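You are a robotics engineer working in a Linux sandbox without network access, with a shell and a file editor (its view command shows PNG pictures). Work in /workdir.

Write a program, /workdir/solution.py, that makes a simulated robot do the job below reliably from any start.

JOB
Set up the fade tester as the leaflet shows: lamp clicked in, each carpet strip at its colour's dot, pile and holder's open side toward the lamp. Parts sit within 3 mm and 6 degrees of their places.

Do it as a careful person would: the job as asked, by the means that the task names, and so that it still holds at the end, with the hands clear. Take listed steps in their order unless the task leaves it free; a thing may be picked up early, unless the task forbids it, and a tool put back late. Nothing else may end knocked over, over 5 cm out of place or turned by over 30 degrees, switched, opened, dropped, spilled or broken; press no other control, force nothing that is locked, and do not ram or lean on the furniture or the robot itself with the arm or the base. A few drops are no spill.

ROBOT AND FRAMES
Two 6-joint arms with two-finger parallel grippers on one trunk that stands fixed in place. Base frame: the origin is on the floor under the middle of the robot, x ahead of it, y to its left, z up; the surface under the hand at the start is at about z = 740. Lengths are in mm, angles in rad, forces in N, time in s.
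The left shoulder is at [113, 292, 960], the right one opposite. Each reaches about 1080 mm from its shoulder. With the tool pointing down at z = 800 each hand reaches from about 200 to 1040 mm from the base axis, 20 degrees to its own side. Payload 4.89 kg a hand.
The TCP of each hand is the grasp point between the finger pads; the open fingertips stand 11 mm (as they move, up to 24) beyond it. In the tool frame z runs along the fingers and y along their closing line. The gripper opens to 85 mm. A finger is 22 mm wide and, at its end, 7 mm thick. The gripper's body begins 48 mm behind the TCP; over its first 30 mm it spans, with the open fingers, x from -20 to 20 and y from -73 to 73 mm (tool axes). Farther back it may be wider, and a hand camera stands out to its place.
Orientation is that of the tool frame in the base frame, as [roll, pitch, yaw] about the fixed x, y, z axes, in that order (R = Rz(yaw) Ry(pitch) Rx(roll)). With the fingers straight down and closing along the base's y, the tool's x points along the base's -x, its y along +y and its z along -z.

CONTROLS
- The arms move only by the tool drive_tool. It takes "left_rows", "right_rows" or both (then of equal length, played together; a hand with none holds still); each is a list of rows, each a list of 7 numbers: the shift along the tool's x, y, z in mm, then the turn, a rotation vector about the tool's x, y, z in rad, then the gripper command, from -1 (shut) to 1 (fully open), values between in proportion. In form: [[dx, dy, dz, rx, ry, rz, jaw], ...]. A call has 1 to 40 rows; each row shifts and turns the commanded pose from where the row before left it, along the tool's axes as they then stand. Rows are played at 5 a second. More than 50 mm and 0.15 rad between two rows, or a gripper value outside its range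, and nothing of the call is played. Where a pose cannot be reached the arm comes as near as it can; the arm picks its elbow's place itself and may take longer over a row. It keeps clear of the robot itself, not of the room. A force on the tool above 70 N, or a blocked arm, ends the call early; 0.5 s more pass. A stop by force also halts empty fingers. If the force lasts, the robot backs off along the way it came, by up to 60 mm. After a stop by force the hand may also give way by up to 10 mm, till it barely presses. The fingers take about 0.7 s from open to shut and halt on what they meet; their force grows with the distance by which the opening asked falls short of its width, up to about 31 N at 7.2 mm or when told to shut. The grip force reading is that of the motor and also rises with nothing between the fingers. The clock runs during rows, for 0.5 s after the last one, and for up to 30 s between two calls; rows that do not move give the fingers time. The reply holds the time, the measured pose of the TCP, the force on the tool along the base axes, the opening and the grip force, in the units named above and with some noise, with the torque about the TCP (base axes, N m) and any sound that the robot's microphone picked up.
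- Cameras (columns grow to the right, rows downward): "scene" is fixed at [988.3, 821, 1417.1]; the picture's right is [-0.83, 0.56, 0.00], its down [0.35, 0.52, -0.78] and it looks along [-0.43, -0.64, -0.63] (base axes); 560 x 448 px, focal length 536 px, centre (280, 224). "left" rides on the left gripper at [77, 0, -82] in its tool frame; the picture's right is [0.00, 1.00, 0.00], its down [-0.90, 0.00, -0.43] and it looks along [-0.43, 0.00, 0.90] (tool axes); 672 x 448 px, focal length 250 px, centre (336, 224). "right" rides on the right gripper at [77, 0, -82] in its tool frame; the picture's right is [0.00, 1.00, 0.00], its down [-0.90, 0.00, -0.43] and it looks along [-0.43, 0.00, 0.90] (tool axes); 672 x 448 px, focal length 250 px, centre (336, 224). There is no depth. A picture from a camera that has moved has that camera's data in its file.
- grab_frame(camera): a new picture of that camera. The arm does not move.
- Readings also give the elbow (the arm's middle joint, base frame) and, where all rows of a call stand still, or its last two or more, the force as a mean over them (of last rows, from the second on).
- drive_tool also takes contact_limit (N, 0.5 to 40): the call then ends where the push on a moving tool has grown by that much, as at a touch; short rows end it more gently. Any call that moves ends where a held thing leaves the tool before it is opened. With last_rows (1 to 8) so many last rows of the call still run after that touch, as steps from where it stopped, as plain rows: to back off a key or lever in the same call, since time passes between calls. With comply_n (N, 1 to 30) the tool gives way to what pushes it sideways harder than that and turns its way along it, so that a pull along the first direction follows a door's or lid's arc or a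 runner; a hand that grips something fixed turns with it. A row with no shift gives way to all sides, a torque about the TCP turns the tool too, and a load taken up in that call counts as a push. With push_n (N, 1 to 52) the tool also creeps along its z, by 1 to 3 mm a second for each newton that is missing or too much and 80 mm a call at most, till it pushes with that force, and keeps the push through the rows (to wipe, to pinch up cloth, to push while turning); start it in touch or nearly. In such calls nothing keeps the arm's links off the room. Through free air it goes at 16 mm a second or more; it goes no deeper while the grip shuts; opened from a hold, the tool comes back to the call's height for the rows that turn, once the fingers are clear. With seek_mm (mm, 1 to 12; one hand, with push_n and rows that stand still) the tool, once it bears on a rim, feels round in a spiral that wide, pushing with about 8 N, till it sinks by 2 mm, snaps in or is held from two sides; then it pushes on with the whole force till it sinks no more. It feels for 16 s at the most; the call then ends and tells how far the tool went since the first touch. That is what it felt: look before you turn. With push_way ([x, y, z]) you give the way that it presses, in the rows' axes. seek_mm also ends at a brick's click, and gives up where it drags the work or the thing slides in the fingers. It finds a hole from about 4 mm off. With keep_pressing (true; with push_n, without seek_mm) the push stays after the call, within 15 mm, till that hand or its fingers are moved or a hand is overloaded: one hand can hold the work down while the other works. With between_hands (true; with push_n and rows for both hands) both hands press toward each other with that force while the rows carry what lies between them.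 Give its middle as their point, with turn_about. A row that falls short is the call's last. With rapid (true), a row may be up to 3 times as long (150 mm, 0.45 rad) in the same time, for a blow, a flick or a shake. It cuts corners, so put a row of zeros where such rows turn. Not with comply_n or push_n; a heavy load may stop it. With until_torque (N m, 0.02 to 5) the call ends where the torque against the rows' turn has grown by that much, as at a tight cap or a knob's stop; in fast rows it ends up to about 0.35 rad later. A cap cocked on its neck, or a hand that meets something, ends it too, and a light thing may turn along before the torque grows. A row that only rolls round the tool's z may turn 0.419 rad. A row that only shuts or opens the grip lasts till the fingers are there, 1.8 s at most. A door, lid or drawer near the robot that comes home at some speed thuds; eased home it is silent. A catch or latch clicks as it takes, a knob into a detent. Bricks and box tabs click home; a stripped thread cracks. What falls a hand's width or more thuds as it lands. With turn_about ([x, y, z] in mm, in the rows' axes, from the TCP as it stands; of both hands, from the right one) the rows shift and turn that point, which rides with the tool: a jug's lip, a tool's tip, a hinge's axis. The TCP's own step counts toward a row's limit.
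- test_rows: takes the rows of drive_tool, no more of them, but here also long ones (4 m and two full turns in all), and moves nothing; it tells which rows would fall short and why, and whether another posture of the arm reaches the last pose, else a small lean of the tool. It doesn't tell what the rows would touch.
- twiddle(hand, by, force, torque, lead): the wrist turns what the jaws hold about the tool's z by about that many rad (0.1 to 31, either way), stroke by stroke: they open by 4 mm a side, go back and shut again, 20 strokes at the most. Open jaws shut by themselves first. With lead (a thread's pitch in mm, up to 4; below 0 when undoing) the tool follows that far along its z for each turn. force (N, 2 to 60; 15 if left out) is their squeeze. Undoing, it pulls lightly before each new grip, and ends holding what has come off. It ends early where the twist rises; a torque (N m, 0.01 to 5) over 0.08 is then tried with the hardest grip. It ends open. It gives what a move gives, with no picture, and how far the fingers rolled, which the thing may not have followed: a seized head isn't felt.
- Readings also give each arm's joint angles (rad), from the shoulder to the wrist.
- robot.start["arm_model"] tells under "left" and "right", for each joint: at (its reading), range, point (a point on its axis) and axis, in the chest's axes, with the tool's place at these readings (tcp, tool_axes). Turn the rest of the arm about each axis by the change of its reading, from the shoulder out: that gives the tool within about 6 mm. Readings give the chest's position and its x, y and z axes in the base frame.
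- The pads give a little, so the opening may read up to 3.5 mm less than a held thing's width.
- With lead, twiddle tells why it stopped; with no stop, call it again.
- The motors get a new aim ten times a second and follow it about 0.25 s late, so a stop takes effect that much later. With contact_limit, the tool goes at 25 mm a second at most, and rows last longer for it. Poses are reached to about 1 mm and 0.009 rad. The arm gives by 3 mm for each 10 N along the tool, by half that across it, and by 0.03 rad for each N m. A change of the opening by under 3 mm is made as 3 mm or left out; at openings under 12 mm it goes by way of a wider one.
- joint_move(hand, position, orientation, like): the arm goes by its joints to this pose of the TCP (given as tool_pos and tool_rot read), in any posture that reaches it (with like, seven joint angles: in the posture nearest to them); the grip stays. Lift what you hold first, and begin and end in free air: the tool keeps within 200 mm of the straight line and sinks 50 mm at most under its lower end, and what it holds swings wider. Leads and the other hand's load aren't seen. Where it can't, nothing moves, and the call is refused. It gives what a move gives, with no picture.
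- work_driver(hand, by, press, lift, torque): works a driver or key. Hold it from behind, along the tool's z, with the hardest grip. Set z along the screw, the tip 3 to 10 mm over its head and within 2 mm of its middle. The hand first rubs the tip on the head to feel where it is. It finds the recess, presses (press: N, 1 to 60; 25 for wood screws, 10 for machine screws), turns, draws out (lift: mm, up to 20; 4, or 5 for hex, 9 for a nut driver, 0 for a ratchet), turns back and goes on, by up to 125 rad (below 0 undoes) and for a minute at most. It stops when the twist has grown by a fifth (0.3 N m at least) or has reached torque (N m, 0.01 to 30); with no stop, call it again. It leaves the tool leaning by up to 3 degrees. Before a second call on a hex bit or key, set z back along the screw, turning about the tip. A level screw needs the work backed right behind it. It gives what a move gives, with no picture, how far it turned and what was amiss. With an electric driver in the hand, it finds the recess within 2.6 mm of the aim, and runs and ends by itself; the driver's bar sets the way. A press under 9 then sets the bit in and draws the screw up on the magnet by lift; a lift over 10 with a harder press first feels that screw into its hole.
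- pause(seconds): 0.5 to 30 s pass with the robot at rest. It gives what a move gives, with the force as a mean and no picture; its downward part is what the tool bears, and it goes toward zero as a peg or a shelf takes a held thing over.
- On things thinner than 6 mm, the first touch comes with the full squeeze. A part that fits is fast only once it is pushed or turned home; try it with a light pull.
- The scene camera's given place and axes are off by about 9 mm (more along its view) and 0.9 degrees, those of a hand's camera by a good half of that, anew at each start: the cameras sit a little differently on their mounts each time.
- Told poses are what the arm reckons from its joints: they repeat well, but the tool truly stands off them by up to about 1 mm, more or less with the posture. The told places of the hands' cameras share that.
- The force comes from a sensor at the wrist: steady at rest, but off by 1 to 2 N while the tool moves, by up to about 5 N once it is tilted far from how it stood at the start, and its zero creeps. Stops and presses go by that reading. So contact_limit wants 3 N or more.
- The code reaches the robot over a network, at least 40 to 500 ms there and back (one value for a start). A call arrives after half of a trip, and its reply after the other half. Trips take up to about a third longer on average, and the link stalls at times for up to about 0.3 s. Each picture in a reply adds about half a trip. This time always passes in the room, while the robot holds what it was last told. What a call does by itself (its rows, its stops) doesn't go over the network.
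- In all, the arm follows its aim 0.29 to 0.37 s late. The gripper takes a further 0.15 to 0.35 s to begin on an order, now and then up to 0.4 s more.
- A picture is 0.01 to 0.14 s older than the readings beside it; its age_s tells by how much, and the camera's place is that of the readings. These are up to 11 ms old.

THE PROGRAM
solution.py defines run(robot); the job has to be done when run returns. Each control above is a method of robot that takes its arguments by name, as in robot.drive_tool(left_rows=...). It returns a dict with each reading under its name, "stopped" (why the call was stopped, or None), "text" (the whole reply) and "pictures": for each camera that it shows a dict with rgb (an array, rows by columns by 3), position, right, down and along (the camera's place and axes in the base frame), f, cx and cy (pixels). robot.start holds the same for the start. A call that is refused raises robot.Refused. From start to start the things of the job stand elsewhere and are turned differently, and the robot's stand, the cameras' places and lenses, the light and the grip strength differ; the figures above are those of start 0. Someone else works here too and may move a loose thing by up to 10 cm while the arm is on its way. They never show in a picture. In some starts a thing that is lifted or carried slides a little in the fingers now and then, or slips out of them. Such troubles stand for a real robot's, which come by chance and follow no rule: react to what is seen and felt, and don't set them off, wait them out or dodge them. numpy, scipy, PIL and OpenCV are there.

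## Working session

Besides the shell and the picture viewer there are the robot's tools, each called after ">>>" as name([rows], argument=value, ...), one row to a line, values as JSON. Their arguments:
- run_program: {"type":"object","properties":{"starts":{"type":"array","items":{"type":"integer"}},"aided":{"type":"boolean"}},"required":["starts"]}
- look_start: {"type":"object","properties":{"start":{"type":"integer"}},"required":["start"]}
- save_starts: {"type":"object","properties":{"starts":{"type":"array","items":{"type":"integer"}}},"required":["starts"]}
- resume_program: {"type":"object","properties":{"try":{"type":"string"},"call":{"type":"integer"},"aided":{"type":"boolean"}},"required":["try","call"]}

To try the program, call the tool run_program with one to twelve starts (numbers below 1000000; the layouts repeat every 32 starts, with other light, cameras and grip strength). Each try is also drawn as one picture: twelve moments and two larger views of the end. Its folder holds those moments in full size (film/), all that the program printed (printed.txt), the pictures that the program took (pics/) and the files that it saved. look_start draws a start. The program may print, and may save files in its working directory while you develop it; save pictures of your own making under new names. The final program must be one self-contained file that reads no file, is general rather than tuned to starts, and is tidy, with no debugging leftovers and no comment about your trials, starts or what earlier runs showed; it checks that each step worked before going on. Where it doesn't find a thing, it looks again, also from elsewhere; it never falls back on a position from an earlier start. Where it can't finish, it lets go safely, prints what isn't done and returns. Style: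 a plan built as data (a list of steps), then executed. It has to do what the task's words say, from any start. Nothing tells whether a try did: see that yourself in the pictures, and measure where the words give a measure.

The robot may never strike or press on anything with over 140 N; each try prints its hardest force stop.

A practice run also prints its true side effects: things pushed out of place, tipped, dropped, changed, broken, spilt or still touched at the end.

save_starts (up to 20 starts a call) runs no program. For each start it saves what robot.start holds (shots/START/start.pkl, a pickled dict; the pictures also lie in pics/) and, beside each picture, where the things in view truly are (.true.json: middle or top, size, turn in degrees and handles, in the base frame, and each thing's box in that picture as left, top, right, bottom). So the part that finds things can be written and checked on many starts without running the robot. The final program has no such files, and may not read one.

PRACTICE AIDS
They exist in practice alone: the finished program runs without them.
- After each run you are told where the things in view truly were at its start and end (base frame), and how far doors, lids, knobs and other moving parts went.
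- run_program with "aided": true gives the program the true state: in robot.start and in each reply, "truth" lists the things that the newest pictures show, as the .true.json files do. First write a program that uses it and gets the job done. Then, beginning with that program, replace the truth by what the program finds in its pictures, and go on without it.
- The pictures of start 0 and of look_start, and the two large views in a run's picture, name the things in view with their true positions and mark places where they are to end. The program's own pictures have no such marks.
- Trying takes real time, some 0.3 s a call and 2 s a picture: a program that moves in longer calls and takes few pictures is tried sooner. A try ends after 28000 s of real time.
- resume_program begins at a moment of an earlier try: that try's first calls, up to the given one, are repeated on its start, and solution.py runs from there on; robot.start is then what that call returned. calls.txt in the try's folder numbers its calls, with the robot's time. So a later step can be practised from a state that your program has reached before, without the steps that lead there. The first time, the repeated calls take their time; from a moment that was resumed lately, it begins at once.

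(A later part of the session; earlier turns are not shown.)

```bash
cd /workdir; cat src/e_arm.py src/f_room.py
```

```text
# ---------------------------------------------------------------- the arms

class Trouble(Exception):
    """A step went wrong; it may be tried again."""


class Surprise(Trouble):
    """A step went wrong through no fault of the chosen grip."""


class Stuck(Exception):
    """The job cannot be finished."""


def pointing_down(position, yaw, lean=0.0):
    """A tool pose with its camera toward yaw, leaning by lean toward the camera's side."""
    out = heading(yaw)
    return frame(position, np.column_stack([out, cross(-UP, out), -UP]) @ spin((0, -lean, 0)))


def way_out(tool):
    """The steepest way up along which the open fingers leave what is between them."""
    return unit(UP - tool[2, 1] * tool[:3, 1])


class Arm:
    """One arm: where it can reach, and the calls that move it.

    shunned lists the tool poses at which the work has failed, for both arms.
    """

    def __init__(self, robot, hand, on_reply, shunned):
        self.robot, self.hand, self.on_reply, self.shunned = robot, hand, on_reply, shunned
        model = robot.start["arm_model"][hand]
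        points, axes = np.array(model["point"]), np.array(model["axis"])
        self.base = points[0] + robot.start["chest position"]
        self.offset = (points[5] - points[0]) @ axes[1]
        self.upper, self.fore = (np.linalg.norm(cross(points[b] - points[a], axes[1]))
                                 for a, b in ((1, 3), (3, 4)))
        self.wrist = abs((points[6] - points[5]) @ axes[5])
        self.tool_length = abs((model["tcp"] - points[5]) @ axes[6])
        self.roll_limit = model["range"][6][1] - 0.06
        self.bias, self.drift, self.eyes = np.zeros(3), np.zeros(3), []
        self.held, self.grip, self.grasp = None, None, None
        self.busy = False
        self.read(robot.start)
        self.aim = self.pose.copy()
        self.jaw = 1.0

    def read(self, reply):
        turn = Rotation.from_euler("xyz", reply[self.hand + "_tool_rot"]).as_matrix()
        self.pose = frame(self.bias + self.drift + reply[self.hand + "_tool_pos"], turn)
        self.gap = reply[self.hand + "_finger_gap"]
        self.force = np.array(reply[self.hand + "_contact_force"])
        if self.held:
            self.held.pose = self.pose @ self.grip

    def correct(self, shift):
        """Shift the arm's reckoning so that it agrees with the other arm's."""
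        self.bias = self.bias + shift
        self.pose, self.aim = shifted(self.pose, shift), shifted(self.aim, shift)

    def agree(self, eye):
        """Shift the tool's reckoning so that it agrees with the told place of its camera."""
        self.eyes.append(carry(inverse(self.pose), eye + self.drift))
        shift = eye - carry(self.pose, np.mean(self.eyes, 0))
        self.drift = self.drift + shift
        self.pose, self.aim = shifted(self.pose, shift), shifted(self.aim, shift)
        if self.held:
            self.held.pose = self.pose @ self.grip

    def _wrist(self, position, along):
        """The wrist's middle, the normal of the arm's plane and the tool's x at no roll."""
        middle = position - self.tool_length * along
        away = middle - self.base
        share = self.offset / max(math.hypot(away[0], away[1]), abs(self.offset) + 1e-3)
        normal = heading(math.atan2(away[1], away[0]) - math.asin(share) + math.pi / 2)
        return middle, normal, unit(cross(normal, along))

    def roll(self, pose):
        zero = self._wrist(pose[:3, 3], pose[:3, 2])[2]
        return math.atan2(cross(zero, pose[:3, 0]) @ pose[:3, 2], zero @ pose[:3, 0])

    def posture(self, pose):
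        """The elbow's bend and the arm as balls (x, y, z, radius) for a tool pose; None if out of reach."""
        middle, normal, zero = self._wrist(pose[:3, 3], pose[:3, 2])
        knuckle = middle + self.wrist * zero
        end = knuckle - self.offset * normal
        out = cross(normal, UP)
        ahead, above = (end - self.base) @ out, end[2] - self.base[2]
        cosine = (ahead ** 2 + above ** 2 - self.upper ** 2 - self.fore ** 2) / (2 * self.upper * self.fore)
        if not math.cos(2.76) < cosine < math.cos(0.22) or ahead < 60:
            return None
        if abs(self.roll(pose)) > self.roll_limit or abs(normal @ pose[:3, 2]) > 0.8:
            return None
        bend = math.acos(cosine)
        lift = math.atan2(ahead, above) - math.atan2(self.fore * math.sin(bend), self.upper + self.fore * cosine)
        elbow = self.base + self.upper * (math.sin(lift) * out + math.cos(lift) * UP)
        wrist = [middle - 15 * pose[:3, 2], middle + 50 * zero, knuckle + 15 * zero, (knuckle + end) / 2]
        forearm = [end + share * (elbow - end) for share in (0, 0.15, 0.3, 0.45, 0.6, 0.8, 1)]
        radii = (50, 44, 50, 44, 60, 48, 48, 48, 50, 56, 70, 70)
        return bend, np.column_stack([[*wrist, *forearm, elbow + self.offset * normal], radii])

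    def within_reach(self, pose, bend=0.4):
        """The pose, drawn toward the arm's base till the elbow has a bend, and rolled off the wrist's stop."""
        for _ in range(30):
            roll = self.roll(pose)
            pose = pose @ turned(z=np.clip(roll, 0.01 - self.roll_limit, self.roll_limit - 0.01) - roll)
            posture = self.posture(pose)
            if (posture and posture[0] > bend) or apart(pose, frame(self.base)) < 500:
                break
            pose = shifted(pose, 20 * unit((self.base - pose[:3, 3]) * (1, 1, 0)))
        return pose

    @contextlib.contextmanager
    def trying(self, tool):
        """Note a tool pose at which the work fails, so that the next choice is another."""
        try:
            yield
        except Trouble as trouble:
            if not isinstance(trouble, Surprise):
                self.shunned.append((self, tool))
            raise

    def between(self, start, end, shares):
        """Poses on the straight way between two, rolling the way that the wrist allows."""
        first, last = self.roll(start), self.roll(end)
        poses = []
        for share in shares:
            position = start[:3, 3] + share * (end[:3, 3] - start[:3, 3])
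            along = unit(start[:3, 2] + share * (end[:3, 2] - start[:3, 2]))
            x = spin(along * (first + share * (last - first))) @ self._wrist(position, along)[2]
            poses.append(frame(position, np.column_stack([x, cross(along, x), along])))
        return poses

    def line(self, start, end, step=40.0, ease=True):
        """The poses of the rows from one pose to another."""
        count = max(1, math.ceil(np.linalg.norm(end[:3, 3] - start[:3, 3]) / step - 1e-6))
        while True:
            shares = np.arange(1, count + 1) / count
            if ease:
                shares = shares - 0.6 * np.sin(2 * math.pi * shares) / (2 * math.pi)
            poses = self.between(start, end, shares)
            pairs = list(zip([start] + poses, poses))
            shift = max(np.linalg.norm(b[:3, 3] - a[:3, 3]) for a, b in pairs)
            turn = max(np.linalg.norm(spin_of(a[:3, :3].T @ b[:3, :3])) for a, b in pairs)
            excess = max(shift / (step + 1e-3), turn / 0.145)
            if excess <= 1 or count > 400:
                return poses
            count = max(count + 1, int(count * min(excess, 40)))

    def play(self, poses, **options):
        """Drive through poses, one a row. Gives why the arm stopped early, or None."""
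        for start in range(0, len(poses), 40):
            some = poses[start:start + 40]
            steps = [inverse(a) @ b for a, b in zip([self.aim] + some, some)]
            rows = [[*map(float, step[:3, 3]), *map(float, spin_of(step[:3, :3])), self.jaw] for step in steps]
            reply = self.robot.drive_tool(**{self.hand + "_rows": rows}, **options)
            self.on_reply(reply)
            stopped = reply["stopped"]
            self.aim = (self.pose if stopped else some[-1]).copy()
            if self.held and ("left the tool" in (stopped or "") or self.gap < self.grasp.width - 8):
                part, self.held = self.held, None
                part.lose()
                raise Surprise(f"the {part.name} slipped out of the fingers")
            if stopped:
                return stopped
        return None

    def move(self, *waypoints, step=45.0):
        """Go through free air by straight lines."""
        poses = []
        for start, end in zip((self.aim, *waypoints), waypoints):
            poses += self.line(start, end, step)
        stopped = self.play(poses + poses[-1:])
        if stopped:
            raise Trouble(stopped)
        error = inverse(self.aim) @ self.pose
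        error = np.concatenate([error[:3, 3], spin_of(error[:3, :3])])
        self.aim = self.aim @ nudge(error * (0.3 if np.linalg.norm(error[:3]) < 1.5 else 1.0))
        if np.linalg.norm(error[:3]) > 10:
            raise Trouble(f"the {self.hand} arm fell short")

    def settle(self, goal, point):
        """Go to a near pose, and correct until a point of the tool frame is truly over its place."""
        self.move(goal, step=15)
        for enough in (0.55, 0.8, 0.8):
            miss = (carry(goal, point) - carry(self.pose, point)) * (1, 1, 0)
            if np.linalg.norm(miss) < enough:
                break
            self.play([shifted(self.aim, 0.7 * miss)] * 2)

    def feel(self, way, limit, step=2.0):
        """Move by way until something pushes back with limit newtons. True at such a touch."""
        start = self.aim.copy()
        stopped = self.play(self.line(start, shifted(start, way), step, ease=False), contact_limit=limit)
        if stopped and "as was asked" not in stopped:
            raise Trouble(stopped)
        if stopped:
            way = unit(np.asarray(way, float))
            self.aim = shifted(start, way * ((self.pose[:3, 3] - start[:3, 3]) @ way))
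        elif np.linalg.norm(self.aim[:3, 3] - self.pose[:3, 3]) > 5 + 0.6 * limit:
            self.aim = self.pose.copy()
            raise Trouble(f"the {self.hand} arm fell short")
        return bool(stopped)

    def open_to(self, gap):
        """Set the opening that the next rows ask for."""
        self.jaw = float(np.clip(gap / 42.7 - 1, -1, 1))

    def fingers(self, gap):
        self.open_to(gap)
        self.play([self.aim] * 4)

    def let_go(self):
        """Open the fingers a little wider than their last hold, and draw back."""
        self.held = None
        self.fingers(max(self.gap + 4, min(self.grasp.opening, self.grasp.width + 14)))
        self.busy = False
        self.move(self.within_reach(shifted(self.aim, 45 * way_out(self.aim)), 0.22), step=15)


# ---------------------------------------------------------------- keeping clear, choosing grips

@functools.lru_cache(maxsize=64)
def hand_balls(gap):
    """The gripper and its fittings as balls (x, y, z, radius) in the tool frame."""
    tip, half = fingertip(gap), gap / 2
    balls = [(0, 0, -102, 39), (0, 0, -135, 42), (0, 0, -180, 44), (0, 0, -78, 30),
             (83, 0, -94, 31), (52, 0, -118, 24), (-48, 0, -172, 10)]
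    for side in (-1, 1):
        balls += [(x, side * (half + 3.5), tip - back, 4) for x in (-7, 0, 7) for back in (4, 12, 20, 28)]
        balls += [(x, side * (half + out), tip - 1, 1) for x in (-10, 10) for out in (1, 6)]
        balls += [(x, side * (half + 9), tip - 39, 9) for x in (-5, 5)]
        balls += [(x, side * (half + 19), tip - 55, 13) for x in (-4, 4)]
        balls += [(x, side * (half + 2), tip - 54, 10) for x in (-10, 10)]
        balls += [(0, side * (half / 4 + 50), -75, 13), (0, side * (0.6 * half + 36), tip / 2 - 65, 12)]
        balls += [(0, side * 22, -70, 21), (0, side * 38, -84, 14)]
        balls += [(-47, side * 9, z, 18) for z in (-95, -119)]
    return np.array(balls, float)


class Obstacles:
    """The table, some solids, each with its pose before it, and the other arm as balls."""

    def __init__(self, solids, balls=()):
        self.back = np.array([inverse(solid[0]) for solid in solids])
        self.sizes = np.array([solid[1:] for solid in solids], float)
        self.balls = balls

    def gaps(self, points):
        """How far points are from the nearest solid; below zero inside one."""
        local = points @ self.back[:, :3, :3].transpose(0, 2, 1) + self.back[:, None, :3, 3]
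        over = np.abs(local[..., :2]) - self.sizes[:, None, :2]
        level = np.linalg.norm(np.maximum(over, 0), axis=2) + np.minimum(over.max(2), 0) - self.sizes[:, 2:3]
        height = np.maximum(self.sizes[:, 3:4] - local[..., 2], local[..., 2] - self.sizes[:, 4:5])
        outside = np.hypot(np.maximum(level, 0), np.maximum(height, 0))
        return (outside + np.minimum(np.maximum(level, height), 0)).min(0)

    def clearance(self, arm, pose, balls):
        """The least room round an arm at a pose; far below zero where it cannot reach."""
        posture = arm.posture(pose)
        if posture is None:
            return -1e3
        points = np.vstack([carry(pose, balls[:, :3]), posture[1][:, :3]])
        radii = np.concatenate([balls[:, 3], posture[1][:, 3]])
        room = (np.minimum(self.gaps(points), points[:, 2] - TABLE + 2) - radii).min()
        if len(self.balls):
            others = np.linalg.norm(points[:, None] - self.balls[:, :3], axis=2) - self.balls[:, 3]
            room = min(room, (others.min(1) - radii).min() - 15)
        return float(room)


def route(arm, obstacles, balls, goal, middle, floor):
    """Waypoints from the arm's aim to goal that keep clear: up, across and down. None if none do.

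    The way across keeps over floor where the arm reaches so high, and near middle if it must bend.
    """
    start = arm.aim
    ends = [obstacles.clearance(arm, pose, balls) for pose in (start, goal)]
    need = [min(14.0, room - 1.5) for room in ends]
    if ends[1] < -5:
        return None

    def free(a, b, first, last):
        length = np.linalg.norm(b[:3, 3] - a[:3, 3]) + 110 * abs(arm.roll(b) - arm.roll(a))
        length += 200 * np.linalg.norm(b[:3, 2] - a[:3, 2])
        shares = np.linspace(0, 1, int(length // 18) + 3)[1:]
        wanted = np.minimum(14.0, np.minimum(first + 0.1 * length * shares, last + 0.1 * length * (1 - shares)))
        poses = arm.between(a, b, shares)
        return all(obstacles.clearance(arm, poses[i], balls) >= wanted[i]
                   for i in np.argsort(np.abs(shares - 0.5)))

    def climbs(pose, room):
        """Ways up from a pose, as (length, waypoints, room at the top); inward too, where the reach ends."""
        found, top, top_room = [(0, [pose], room)], pose, room
        for rise in (25, 50, 80, 115, 155, 200, 260):
            higher = shifted(pose, rise * UP)
            straight = arm.posture(higher) is not None
            higher = higher if straight else arm.within_reach(higher, 0.35)
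            here = obstacles.clearance(arm, higher, balls)
            if straight and here < min(room, 2.0) and room >= 0:
                break
            if straight:
                top, top_room = higher, min(14.0, here - 1.5)
                found.append((rise, [top], top_room))
            elif here > 15 and free(top, higher, top_room, 14):
                found.append((rise + 50, [top, higher], 14))
        best = max(entry[2] for entry in found)
        found = [entry for entry in found if entry[2] >= min(best, 6.0)]
        return [entry for entry in found if entry[1][-1][2, 3] >= floor] or found[::-1]

    starts, goals = climbs(start, need[0]), climbs(goal, need[1])
    pairs = sorted(itertools.product(starts, goals), key=lambda pair: pair[0][0] + pair[1][0])
    for (_, up, first), (_, down, last) in pairs:
        if free(up[-1], down[-1], first, last):
            return [*up, *down[::-1], goal]
    half = arm.between(start, goal, [0.5])[0]
    roll = arm.roll(half)
    for height in (0, 70, 150):
        for place in [half[:3, 3] - 120 * unit((half[:3, 3] - arm.base) * (1, 1, 0))] + \
                     [middle + 170 * heading(k * math.pi / 4) for k in range(8)]:
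            position = np.array([*place[:2], max(start[2, 3], goal[2, 3], 940) + height])
            via = pointing_down(position, 0)
            via = via @ turned(z=roll - arm.roll(via))
            if obstacles.clearance(arm, via, balls) < 14:
                continue
            up = next((up for _, up, first in starts if free(up[-1], via, first, 14)), None)
            down = next((down for _, down, last in goals if free(via, down[-1], 14, last)), None)
            if up and down:
                return [*up, via, *down[::-1], goal]
    return None


class Grasp(namedtuple("Grasp", "cost tool twist width opening plain")):
    """A way to hold a part.

    tool: the tool's pose in the part's frame; twist: how the closing fingers turn the part, where
    they come at it askew; plain: from above and little leant, so good for putting it in its seat.
    """

    @property
    def balls(self):
        return hand_balls(self.opening)

    def approach(self, pose):
        """The tool's pose round a part, before the fingers close."""
        return pose @ self.twist @ self.tool

    def fitted(self, kind, pose):
        """This grasp of a part in a pose, drawn back to keep the fingertips off the floor.

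        None if the tool lies too flat, or the fingers would no longer reach round the part.
        """
        tool = pose @ self.tool
        if tool[2, 2] > -0.42 or abs(tool[2, 1]) > 0.6:
            return None
        tips = carry(tool, [(x, y, fingertip(self.width)) for x, y in rectangle(11, self.opening / 2 + 7)])
        short = max(kind.lowest(pose), TABLE) + 1.5 - tips[:, 2].min()
        if short <= 0:
            return self
        tool = inverse(pose) @ shifted(tool, short * way_out(tool))
        axis = carry(inverse(tool), np.linspace(0, kind.height, 100)[:, None] * UP)
        bite = np.max(fingertip(self.width) - axis[np.abs(axis[:, 0]) < 11, 2], initial=-9)
        return self._replace(tool=tool) if short < 14 and bite > (4 if kind.round else -2) else None


def pinch_point(kind, from_top, hold, yaw, lean):
    """Where the fingers pinch a part, in a frame that has the end they come from at the top."""
    if kind is LID:
        hold = hold - 11 * abs(math.sin(lean)) if from_top else 9
    elif kind is LAMP and not from_top:
        hold += 10
    aside = 15 * heading(yaw) * math.copysign(1, lean) * (kind is HOLDER and abs(math.sin(yaw)) > 0.5)
    return (kind.height - hold) * UP + aside


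@functools.lru_cache
def grasps(kind):
    """The ways to hold a part squarely by one of its ends, the plainest first."""
    found = []
    ends = [(np.eye(4), kind.hold, 0)] + [(kind.flip(x=1), kind.hold, 4)] * (not kind.reversible)
    if kind.height > 60:
        ends += [(end, hold + 22, cost + 5) for end, hold, cost in ends]
    for (end, hold, end_cost), degrees in itertools.product(ends, [*range(-90, 91, 10), -55, -45, 45, 55]):
        from_top, lean = end[2, 2] > 0, math.radians(degrees)
        half_x, half_y, radius = kind.solids[-1 if from_top or kind is LAMP else 0][:3]
        closings = [(0, 2 * (half_y + radius), 0)] + [(math.pi, 2 * half_y, 3)] * (kind.turns == 1)
        closings += [(yaw, 2 * half_x, 4) for yaw in (math.pi / 2, -math.pi / 2) if not kind.round]
        for yaw, width, closing_cost in closings:
            pinch = pinch_point(kind, from_top, hold, yaw, lean)
            tool = end @ pointing_down(pinch, yaw, lean) @ frame((0, 0, 9 - fingertip(width)))
            plain = end_cost == 0 and abs(degrees) <= (60 if kind is LAMP else 40)
            cost = end_cost + closing_cost + abs(degrees) / 5 + 0.5 * (degrees < 0)
            found += [Grasp(cost + extra, tool, np.eye(4), width, round(width + margin), plain)
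                      for margin, extra in ((20, 0), (11, 3))]
    return sorted(found, key=lambda grasp: grasp.cost)


def crowding(room):
    return sum(weight * max(0.0, gap - room) for gap, weight in ((-0.5, 10), (1, 6), (3, 2), (12, 0.35), (40, 0.03)))


def tool_cost(arm, obstacles, tool, balls, rises, least=-3.0):
    """How awkward it is to go down to a tool pose; infinite where there is less room than least."""
    if tool[2, 2] > -0.3:
        return math.inf
    room, out = 1e3, way_out(tool)
    for rise in rises:
        room = min(room, obstacles.clearance(arm, shifted(tool, rise * out), balls))
        if room < least:
            return math.inf
    stretch = max(0.0, 0.6 - arm.posture(tool)[0])
    failures = sum(6 + 4 * (hand is arm and each[:3, 0] @ tool[:3, 0] > 0) for hand, each in arm.shunned
                   if np.linalg.norm(each[:3, 3] - tool[:3, 3]) < 15
                   and np.abs(np.diag(each[:3, :3].T @ tool[:3, :3])).sum() > 2.92)
    return crowding(room) + failures + 0.3 * abs(arm.roll(tool)) + 6 * stretch + 10 * abs(tool[2, 1])


def cheapest(options):
    """Of entries that begin with a cost, the one with the least, or None if none is finite."""
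    return min((entry for entry in options if entry[0] < math.inf), key=lambda entry: entry[0], default=None)


def evolve(weigh, size):
    """Search size numbers from -1 to 1 for those that weigh least.

    weigh gives an entry that begins with a cost. The best entries with a finite one are returned.
    """
    random = np.random.default_rng(size)
    best, tries = [], random.uniform(-1, 1, (600, size))
    for spread in (0.3, 0.3, 0.2, 0.2, 0.1, 0.1, 0.05, 0):
        found = best + [(weigh(numbers), numbers) for numbers in tries]
        best = sorted((each for each in found if each[0][0] < math.inf), key=lambda each: each[0][0])[:10]
        tries = [np.clip(numbers + spread * random.normal(size=size) * (random.random(size) < 0.5), -1, 1)
                 for _, numbers in best for _ in range(10)]
    return [entry for entry, _ in best]


def makeshift_grasps(arm, obstacles, part):
    """Grasps anywhere on a part, and a little askew, for a spot that is too tight or too far for others."""
    kind, pose, own = part.kind, part.pose, Obstacles(part.solids)
    up = pose[2, :3]

    def part_room(at):
        return min(1.0, obstacles.gaps(carry(at, kind.hull)).min())

    def own_room(tool, gap, rises=(0,)):
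        balls = hand_balls(gap)
        points = np.vstack([carry(shifted(tool, rise * way_out(tool)), balls[:, :3]) for rise in rises])
        return (own.gaps(points) - np.tile(balls[:, 3], len(rises))).min()

    def weigh(solid, axis, numbers):
        *where, side, lean, roll, swing, margin, depth = numbers
        halves = np.array([solid[0], solid[1], (solid[4] - solid[3]) / 2])
        across = heading(math.pi * side) if solid[2] else np.eye(3)[axis] * math.copysign(1, side)
        width, depth = 2 * (halves[axis] + solid[2]), 8 + 4 * depth
        pinch = where * np.maximum(halves - 4, 0) * (np.arange(3) != axis) + (solid[3] + halves[2]) * UP
        if abs(across @ up) > 0.8 or (kind is HOLDER and axis == 0 and abs(pinch[1]) < 14 < pinch[2]):
            return math.inf, None
        down = unit((across @ up) * across - up)
        along = spin(1.25 * lean * across) @ down
        tool = frame(pinch + (depth - fingertip(width)) * along, np.column_stack([cross(across, along), across, along]))
        askew = 0.45 * (swing * down + roll * cross(across, down))
        cost = 8 + 4 * abs(lean) + 8 * abs(swing) + 16 * abs(roll) + max(0.0, 9 - depth)
        grasp = Grasp(cost, tool, frame(pinch, spin(askew)) @ frame(-pinch), width, round(width + 20 + 12 * margin), False)
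        near = grasp.approach(pose)
        cost += tool_cost(arm, obstacles, near, np.vstack([grasp.balls, hand_balls(width)]), (0, 20, 45), -60)
        if cost == math.inf:
            return cost, None
        squeeze = min(own_room(near, grasp.opening, (0, 12, 25)) - 2, own_room(pose @ tool, width + 12) + 1)
        cost += 4 * max(0.0, part_room(pose) - part_room(pose @ grasp.twist))
        return cost + crowding(squeeze) - crowding(6), grasp if squeeze > -1 else None

    found = []
    for solid in kind.solids[kind is LAMP:]:
        for axis in [0] if solid[2] else range(2 if kind.height > 50 else 3):
            found += evolve(functools.partial(weigh, solid, axis), 9)[:4]
    return [grasp for _, grasp in found if grasp]
```

```bash
cd /workdir; cat src/h_job.py
```

```text
# ---------------------------------------------------------------- the job

# A step of the plan: what to do, with which kind of part, and at the dot of which colour.
Step = namedtuple("Step", "action kind colour", defaults=(None, None))
Way = namedtuple("Way", "cost arm part source grasp place")

PLAN = ([Step("fit", kind) for kind in (LAMP, AMBER, CLEAR, LID)]
        + [Step("fit", kind, colour) for kind in (HOLDER, STRIP, HOOD) for colour in HUES]
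        + [Step("inspect")])
TRIES, SEARCHES = 24, 60
OVERHEAD = TABLE + 310
SURVEY = {"right": [(-40, -170), (-230, -140), (-220, 50), (110, -90)],
          "left": [(130, 40), (130, 210), (0, 240), (-150, 200)]}
# Sideways offsets at which a part is offered to an opening; each round begins with a new look.
PROBES = [[radius * heading(math.radians(angle)) for radius, angle in offsets] for offsets in (
    [(0, 0), (1.2, 0), (1.2, 120), (1.2, 240)], [(0, 0), (1.2, 60), (1.2, 180), (1.2, 300)],
    [(2.4, angle) for angle in range(0, 360, 72)], [(2.4, angle) for angle in range(36, 360, 72)])]


def describe(step):
    if step.kind is None:
        return "the last look at the tester"
    return f"the {step.kind.name}" + (f" at the {step.colour} dot" if step.colour else "")


class Job:
    def __init__(self, robot):
        self.robot, self.scene = robot, Scene()
        shunned = []
        self.arms = {hand: Arm(robot, hand, self.take_reply, shunned) for hand in HANDS}
        self.mounts = {name: np.eye(4) for name in robot.start["pictures"]}
        self.working = None
        self.inspected, self.searches = False, 0

    # ------------------------------------------------------------ senses

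    def take_reply(self, reply):
        for arm in self.arms.values():
            arm.read(reply)
            if arm.held and arm.held.kind is LAMP and any(
                    "heard" in line and ("snap" in line or "click" in line) for line in reply["text"].splitlines()):
                self.scene.clicked = True

    def look(self, arm):
        picture = self.robot.grab_frame(camera=arm.hand)["pictures"][arm.hand]
        arm.agree(arm.bias + picture["position"])
        view = View(arm.hand, picture, self.mounts, arm.pose, arm.gap)
        view.correct(arm.bias)
        return view

    def sight_held(self, arm, view):
        """Measure how the held part sits in the fingers: as gripped, slid along them, or tipped too."""
        part = arm.held
        shape, blockers = part.kind.shape, self.scene.blockers(part)
        top = frame(carry(part.pose, part.kind.height * UP), arm.pose[:3, :3])

        def fitted(pose, shift, tip):
            return refine([view], shape, pose, (shift, 0.5, shift, 0.004, tip, 0.01), blockers, top)
        firm = fitted(sweep([view], shape, part.pose, {0: (1.5, 0.5), 1: (1.5, 0.5)}, blockers, top), 0.6, 0.006)
        ranges = {0: (6, 0.5), 1: (1.5, 0.5), 2: (15, 0.5)}
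        slid = fitted(sweep([view], shape, part.pose, ranges, blockers, top, stay=0.03), 1.0, 0.006)
        ranges = {0: (4, 0.8), 2: (4, 0.8), 4: (0.35, 1.0 / part.kind.height)}
        tipped = fitted(sweep([view], shape, slid, ranges, blockers, top), 1.0, 0.02)
        merits = [evidence([view], shape, pose, blockers)[0] - doubt
                  for pose, doubt in ((firm, 0), (slid, 0.025), (tipped, 0.075))]
        part.pose = (firm, slid, tipped)[int(np.argmax(merits))]
        arm.grip = inverse(arm.pose) @ part.pose

    # ------------------------------------------------------------ getting about

    def other(self, arm):
        return next(each for each in self.arms.values() if each is not arm)

    def rest(self, arm):
        """Where an arm waits: drawn in, and high enough to be clear of all on the table."""
        side = math.copysign(1, arm.base[1])
        y = side * min(430.0, max(350.0, side * self.scene.tester[1, 3] + 330))
        return pointing_down((arm.base[0] + 320, max(y, -370.0), 1070), math.pi)

    def obstacles(self, arm, *without):
        other = self.other(arm)
        pose, balls = self.rest(other), hand_balls(85)
        balls = balls[balls[:, 3] > 12]
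        hand = np.column_stack([carry(pose, balls[:, :3]), balls[:, 3]])
        return Obstacles(self.scene.solids(*without), np.vstack([hand, other.posture(pose)[1]]))

    def use(self, arm):
        """Clear the other arm out of the way."""
        if self.working is not arm:
            self.park(self.other(arm))
            self.working = arm

    def park(self, arm):
        goal = self.rest(arm)
        if np.linalg.norm(arm.aim[:3, 3] - goal[:3, 3]) < 8:
            return
        if self.scene.parts:
            self.travel(arm, goal)
        else:
            arm.move(shifted(arm.aim, max(0.0, goal[2, 3] - arm.aim[2, 3]) * UP), goal)

    def travel(self, arm, goal):
        """Go to a pose by a free way. An empty hand keeps over the tallest part, wherever that may stand."""
        if arm.held:
            hull = carry(arm.grip, arm.held.kind.hull)
            balls, floor = np.vstack([hand_balls(arm.grasp.width), np.column_stack([hull, 0 * hull[:, 0]])]), TABLE
        else:
            balls = np.vstack([hand_balls(round(arm.gap)), hand_balls(round(42.7 * (arm.jaw + 1)))])
            floor = TABLE + CLEAR.height + 35
        way = route(arm, self.obstacles(arm, arm.held), balls, goal, self.scene.tester[:3, 3], floor)
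        if way is None:
            raise Trouble(f"there is no free way for the {arm.hand} arm")
        arm.move(*[pose for before, pose in zip([arm.aim] + way, way) if not np.allclose(before, pose)] or [goal])

    # ------------------------------------------------------------ looking round

    def look_from(self, arm, place, yaw=math.pi, lean=0.0):
        """A picture from as near to a place as the arm can reach, before the table is known."""
        arm.move(arm.within_reach(pointing_down(place, yaw, lean)), step=48)
        return self.look(arm)

    def survey(self, arm, spread):
        middle = self.scene.tester[:3, 3] * (1, 1, 0)
        return [self.look_from(arm, middle + (spread * x, spread * y, OVERHEAD), lean=0.25 * (x > 100))
                for x, y in SURVEY[arm.hand]]

    def calibrate_on_tester(self, arm):
        """Find the tester with a hand's camera and calibrate on it. Gives its pose and the pictures."""
        side = math.copysign(1, arm.base[1])
        for place in (self.scene.tester[:2, 3], (650, 100 * side), (480, -100 * side), (780, 300 * side)):
            place = np.array([*place, OVERHEAD])
            above = self.look_from(arm, place, math.atan2(*(arm.base - place)[1::-1]) + 1.3)
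            score, rough = spot_tester(above, place, 300)
            if score < 0.4:
                continue
            middle = rough[:3, 3] * (1, 1, 0)
            back = math.atan2(*(arm.base - middle)[1::-1])
            if apart(rough, arm.aim) > 20:
                arm.move(arm.within_reach(shifted(arm.aim, (middle - arm.aim[:3, 3]) * (1, 1, 0))))
            near = [self.look_from(arm, middle + 60 * lean * heading(back) + (DECK + 126) * UP, back + turn, lean)
                    for turn, lean in ((1.3, 0), (0, 0.3), (-1.3, 0))]
            arm.move(arm.within_reach(shifted(arm.aim, (OVERHEAD - arm.aim[2, 3]) * UP)), step=48)
            tester = first_calibration(near, middle)
            if tester is None or evidence(near, TESTER, tester)[0] < 0.35:
                continue
            if not self.scene.dots:
                self.scene.fixtures[TESTER] = tester
            views = near + [above] + self.survey(arm, 1.0)
            return calibrate(views, tester, (3, 2, 1.5, 1.5)), views
        raise Trouble("the tester cannot be found")

    def look_round(self):
        """Find the tester, calibrate both hand cameras on it, and find all else."""
        scene = self.scene
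        start = [View(name, picture, self.mounts) for name, picture in self.robot.start["pictures"].items()]
        scene.fixtures[TESTER] = max((spot_tester(view, np.array([650, 0]), 400) for view in start),
                                     key=lambda found: found[0])[1]
        views = []
        for arm in self.arms.values():
            self.use(arm)
            tester, seen = self.calibrate_on_tester(arm)
            if views:
                for each in (arm, *seen):
                    each.correct(scene.tester[:3, 3] - tester[:3, 3])
            else:
                scene.fixtures[TESTER], scene.dots = tester, dot_colours(seen, tester)
            views += seen
        for spread in (0.6, 1.25):
            if scene.take_stock(views):
                return
            views = []
            for arm in self.arms.values():
                self.use(arm)
                views += self.survey(arm, spread)
        if not scene.take_stock(views):
            raise Trouble("the leaflet or the rack cannot be found")

    def look_about(self, middle, twist=0.0):
        """Pictures of a place from up to four sides."""
        arm = min(self.arms.values(), key=lambda arm: apart(frame(middle), frame(arm.base)) - 120 * (arm is self.working))
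        self.use(arm)
        arm.open_to(85)
        obstacles, views = self.obstacles(arm), []
        inward = unit((self.scene.tester[:3, 3] - middle) * (1, 1, 0))
        turns = (-2.2, -0.75, 0.75, 2.2)
        for turn in turns[::1 if arm.roll(arm.aim) > 0 else -1]:
            yaw = math.atan2(*(arm.base - middle)[1::-1]) + turn + twist
            place = (middle + 35 * heading(yaw)) * (1, 1, 0)
            poses = [arm.within_reach(pointing_down(place + (TABLE + height) * UP + shift * inward, yaw))
                     for shift in (0, 60, 120) for height in (200, 250, 310)]
            pose = next((pose for pose in poses if obstacles.clearance(arm, pose, hand_balls(85)) > 30), None)
            if pose is not None:
                self.travel(arm, pose)
                views.append(self.look(arm))
        return views

    def find_lost(self):
        """Search for lost parts where they were last, then from other sides, then all over the table.

        A faint find gets a look of its own. When all else has failed, the best of them is believed.
        """
        scene = self.scene
        while scene.lost:
            part, middle = scene.lost[0], scene.tester[:3, 3]
            last, faint = part.middle, 0.65 * part.kind.sure
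            around = sorted((middle + 250 * heading(angle) for angle in yaws(360, 60)),
                            key=lambda place: np.linalg.norm(place - last))
            looks = [(last, 0.0, 1.3), (last, 0.5, 1.3), *((place, 0.0, 1.3) for place in around), (middle, 0.3, 0.7)]
            while part.lost:
                self.searches += 1
                if not looks or self.searches > SEARCHES:
                    raise Stuck(f"the {part.name} cannot be found")
                place, twist, strictness = looks.pop(0)
                views = self.look_about(place, twist)
                if len(views) > 1:
                    scene.check(views)
                    scene.search(views, place, strictness)
                value, pose, _ = part.hunch
                if value > faint and strictness > 1:
                    looks.insert(0, (carry(pose, part.kind.centre), 0.25, 1.0))
                faint = max(faint, value)

    # ------------------------------------------------------------ choosing

    def square_ways(self, part):
        """The ways to take a part squarely, the cheapest first; they lead to no place yet."""
        kind, ways = part.kind, []
        sources = kind.alike(part.pose)
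        for arm in self.arms.values():
            obstacles = self.obstacles(arm, part)
            for grasp in grasps(kind):
                options = [(tool_cost(arm, obstacles, fitted.approach(source), fitted.balls, (0, 20, 45)), source, fitted)
                           for source in sources for fitted in [grasp.fitted(kind, source)] if fitted]
                if cheapest(options):
                    cost, source, fitted = cheapest(options)
                    ways.append(Way(cost + grasp.cost + (arm is not self.working), arm, part, source, fitted, None))
        return ways

    def makeshift_ways(self, part):
        ways = []
        for arm in self.arms.values():
            obstacles = self.obstacles(arm, part)
            for grasp in makeshift_grasps(arm, obstacles, part):
                cost = tool_cost(arm, obstacles, grasp.approach(part.pose), grasp.balls, (0, 20, 45))
                ways.append(Way(cost + grasp.cost, arm, part, part.pose, grasp, None))
        return ways

    def best_way(self, ways, places, limit):
        """The cheapest of some ways of taking a part that leads on to one of some places, under a limit."""
        best = None
        for way in sorted(ways, key=lambda way: way.cost):
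            if way.cost >= limit:
                break
            found = self.best_place(way.arm, way.part, way.grasp.tool, way.grasp.balls, places)
            if found and way.cost + found[0] < limit:
                limit = way.cost + found[0]
                best = way._replace(cost=limit, place=found[1])
        return best

    def best_place(self, arm, part, tool, balls, places):
        obstacles = self.obstacles(arm, part)
        return cheapest((place.cost + tool_cost(arm, obstacles, self.scene.where(place) @ tool, balls,
                                                (0, 20, 45, place.gates[0] + 28, place.gates[0] + 53)), place)
                        for place in variants(part.kind, places, tool))

    def rests(self, part, lying):
        """Places to put a part down. On its side it had best lie so that it can be taken by its top."""
        places = self.scene.rests(part, lying)
        if not lying:
            return places
        kind, obstacles = part.kind, {arm: self.obstacles(arm, part) for arm in self.arms.values()}
        onward = [grasp for grasp in grasps(kind) if abs(grasp.tool[2, 2] + 0.7) < 0.01 and grasp.cost < 14]
        costs = [min([30.0] + [tool_cost(arm, obstacles[arm], fitted.approach(pose), fitted.balls, (0, 45))
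                               for pose in kind.alike(place.pose) for grasp in onward
                               for fitted in [grasp.fitted(kind, pose)] if fitted for arm in obstacles])
                 for place in places]
        return [place._replace(cost=cost + 0.2 * (carry(place.pose, kind.centre)[2] - TABLE))
                for place, cost in zip(places, costs)]

    def choose(self, parts, seat):
        """The best way to seat one of some parts, or else to put one down where it can be gripped anew."""
        ways = [way for part in parts for way in self.square_ways(part)]
        best = self.best_way([way for way in ways if way.grasp.plain], [seat], 30)
        for detour, lying, makeshift in ((8, False, False), (12, False, True), (25, True, False)):
            for part in parts:
                limit = (best.cost if best else 150) - detour
                if limit > (12 if makeshift else 6):
                    ways += self.makeshift_ways(part) if makeshift else []
                    way = self.best_way([way for way in ways if way.part is part], self.rests(part, lying), limit)
                    best = way._replace(cost=way.cost + detour) if way else best
        if best is None:
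            raise Trouble(f"there is no way to take the {parts[0].name}")
        return best

    # ------------------------------------------------------------ taking and putting

    def take(self, arm, part, grasp):
        """Grip a loose part and lift it."""
        self.use(arm)
        arm.grasp = grasp
        arm.open_to(grasp.opening)
        tool = grasp.approach(part.pose)
        self.travel(arm, shifted(tool, 45 * way_out(tool)))
        view = self.look(arm)
        if not self.scene.sight_loose(view, part):
            raise Surprise(f"the {part.name} is not as it was")
        self.scene.check([view], part)
        if self.scene.lost:
            raise Surprise(f"the {self.scene.lost[0].name} is not where it was")
        tool = grasp.approach(part.pose)
        arm.settle(shifted(tool, 36 * way_out(tool)), (0, 0, 10))
        arm.busy = True
        if arm.feel(-36 * way_out(tool), 5, step=5):
            if np.linalg.norm(arm.aim[:3, 3] - tool[:3, 3]) > 4:
                part.lose()
                raise Trouble(f"the fingers met something at the {part.name}")
            arm.move(shifted(arm.aim, way_out(tool)))
        arm.fingers(0)
        if not -5 < arm.gap - grasp.width < 2.5:
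            part.lose()
            raise Trouble(f"the fingers missed the {part.name}")
        offset = (inverse(arm.pose) @ tool)[:3, 3]
        arm.held, arm.grip = part, shifted(inverse(grasp.tool), offset * (1, 0, 1))
        part.confirmed = False
        arm.move(shifted(arm.aim, 30 * UP), step=12)

    def put(self, arm, place):
        """Bring the held part to a place, through each of its gates, let it go and check it."""
        scene, part = self.scene, arm.held
        self.travel(arm, shifted(scene.where(place), (place.gates[0] + 28) * UP) @ inverse(arm.grip))
        for gate, then in zip(place.gates, [gate + 12 for gate in place.gates[1:]] + [-8]):
            self.enter(arm, place, gate, then)
        if part.kind is LAMP and place.fixture is TESTER:
            self.click(arm)
        arm.let_go()
        view = self.look(arm)
        if place.fixture:
            scene.sight_fixture(view, place.fixture)
        if not scene.sight_put(view, part, place):
            part.lose()
            raise Trouble(f"the {part.name} did not stay in its place")
        part.seated, part.slot = place.fixture is TESTER, place.slot

    def enter(self, arm, place, gate, then):
        """Offer the held part to the opening at the height gate, and go on down to then, or home."""
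        scene, part = self.scene, arm.held

        def height():
            return part.pose[2, 3] - scene.where(place)[2, 3]

        for offsets in PROBES:
            view = self.look(arm)
            self.sight_held(arm, view)
            if place.fixture and not scene.sight_fixture(view, place.fixture):
                raise Trouble(f"the place for the {part.name} is not where it was")
            target = scene.aim_for(view, part.kind, place)
            home = shifted(target, max(then, 0) * UP) @ inverse(arm.grip)
            if self.obstacles(arm, part).clearance(arm, home, hand_balls(arm.grasp.width)) < -5:
                raise Trouble(f"the {part.name} has slid too far in the fingers")
            hover = gate + 4
            for offset in offsets:
                goal = shifted(target, offset) @ inverse(arm.grip)
                if height() > hover + 6:
                    arm.move(shifted(goal, height() * UP), step=15)
                    if arm.feel((hover + 1 - height()) * UP, 5, step=4):
                        hover = height() + 4
                arm.settle(shifted(goal, hover * UP), arm.grip[:3, 3])
                touched = arm.feel((max(then, gate - 5) - height()) * UP, 4, step=1.5)
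                if not touched and gate - 5 > then:
                    touched = arm.feel((then - height()) * UP, 6, step=3 if gate - then > 25 else 1.5)
                if (not touched and then > 0) or (then < 0 and self.bottom_out(arm, gate, height)):
                    return
                hover = max(hover, height() + 3)
                arm.move(shifted(arm.aim, (hover - height()) * UP), step=12)
        raise Trouble(f"the {part.name} does not go in")

    def bottom_out(self, arm, gate, height):
        """Whether the held part is right down. One that is in, but seems to stick, is looked at and pressed."""
        if not gate:
            return height() < 12
        if abs(height()) > 2.2 and height() < gate - 4:
            self.sight_held(arm, self.look(arm))
            if height() > 2.2:
                arm.feel(-(height() + 8) * UP, 12, step=1.5)
        return height() < min(gate / 2, 8)

    def click(self, arm):
        """Press the lamp home. It is in once it snaps, or holds against a light pull."""
        start = arm.aim.copy()
        for _ in range(3):
            if not self.scene.clicked:
                arm.feel(-6 * UP, 25, step=0.7)
        arm.move(start, step=4)
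        if not self.scene.clicked and not arm.feel(7 * UP, 3, step=0.7):
            raise Trouble("the lamp does not click in")
        self.scene.clicked = True

    def free_hand(self):
        """After a mishap: put down what the hand holds, or open it and draw it back."""
        arm = self.working
        if arm.held:
            part, tool = arm.held, inverse(arm.grip)
            places = self.rests(part, False) + self.rests(part, True)
            found = self.best_place(arm, part, tool, arm.grasp.balls, places)
            if found is None:
                raise Stuck(f"there is nowhere to put down the {part.name}")
            with arm.trying(self.scene.where(found[1]) @ tool):
                self.put(arm, found[1])
        elif arm.busy:
            arm.let_go()

    # ------------------------------------------------------------ the steps

    def slot(self, step):
        return self.scene.dots.index(step.colour) if step.colour else None

    def done(self, step):
        if step.kind is None:
            return self.inspected and not self.scene.lost
        return bool(self.scene.dots) and self.scene.seated(step.kind, self.slot(step)) is not None

    def fit(self, step):
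        """Take a part toward its seat; all the way, unless it needs a new grip."""
        self.inspected = False
        parts = [part for part in self.scene.parts
                 if part.kind is step.kind and not part.seated and part.colour in (None, step.colour)]
        way = self.choose(parts, self.scene.seat(step.kind, self.slot(step)))
        way.part.pose = way.source
        with way.arm.trying(way.grasp.approach(way.source)):
            self.take(way.arm, way.part, way.grasp)
        with way.arm.trying(self.scene.where(way.place) @ way.grasp.tool):
            self.put(way.arm, way.place)

    def inspect(self, _):
        """Look from all sides that every part is still in its place."""
        self.scene.check(self.look_about(self.scene.tester[:3, 3]))
        self.inspected = True

    def carry_out(self, plan):
        """Do the first step that is not done, again and again; a mishap may undo one.

        The four parts of a kind may go in in any order, so one that has failed waits for the others.
        """
        tries, failures = Counter(), Counter()
        while not all(map(self.done, plan)):
            left = [step for step in plan if not self.done(step)]
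            step = min((step for step in left if step.kind is left[0].kind), key=failures.__getitem__)
            tries[step] += 1
            if tries[step] > TRIES:
                raise Stuck(f"{describe(step)} failed {TRIES} times")
            try:
                self.free_hand()
                if self.scene.lost:
                    self.find_lost()
                elif not self.done(step):
                    getattr(self, step.action)(step)
            except Trouble as trouble:
                failures[step] += not isinstance(trouble, Surprise)
                print(f"At {describe(step)}: {trouble}.")

    def withdraw(self):
        """Leave both hands empty and clear of the table."""
        arm = self.working
        for action in (self.free_hand, self.let_down, lambda: self.park(arm)) if arm else ():
            try:
                action()
            except (Trouble, Stuck, self.robot.Refused) as trouble:
                print(f"While withdrawing: {trouble}.")

    def let_down(self):
        """As a last resort, lower a held part till it bears on something, and let it go there."""
        arm = self.working
        if arm.held:
            arm.held.lose()
            arm.feel((TABLE - 10 - arm.held.kind.lowest(arm.held.pose)) * UP, 5, step=4)
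        if arm.busy:
            arm.let_go()


def run(robot):
    job = Job(robot)
    try:
        job.look_round()
        job.carry_out(PLAN)
    except (Trouble, Stuck, robot.Refused) as trouble:
        print(f"Stopped: {trouble}.")
    job.withdraw()
    left = [describe(step) for step in PLAN if not job.done(step)]
    print("Not done: " + "; ".join(left) + "." if left else "The fade tester is set up.")
```

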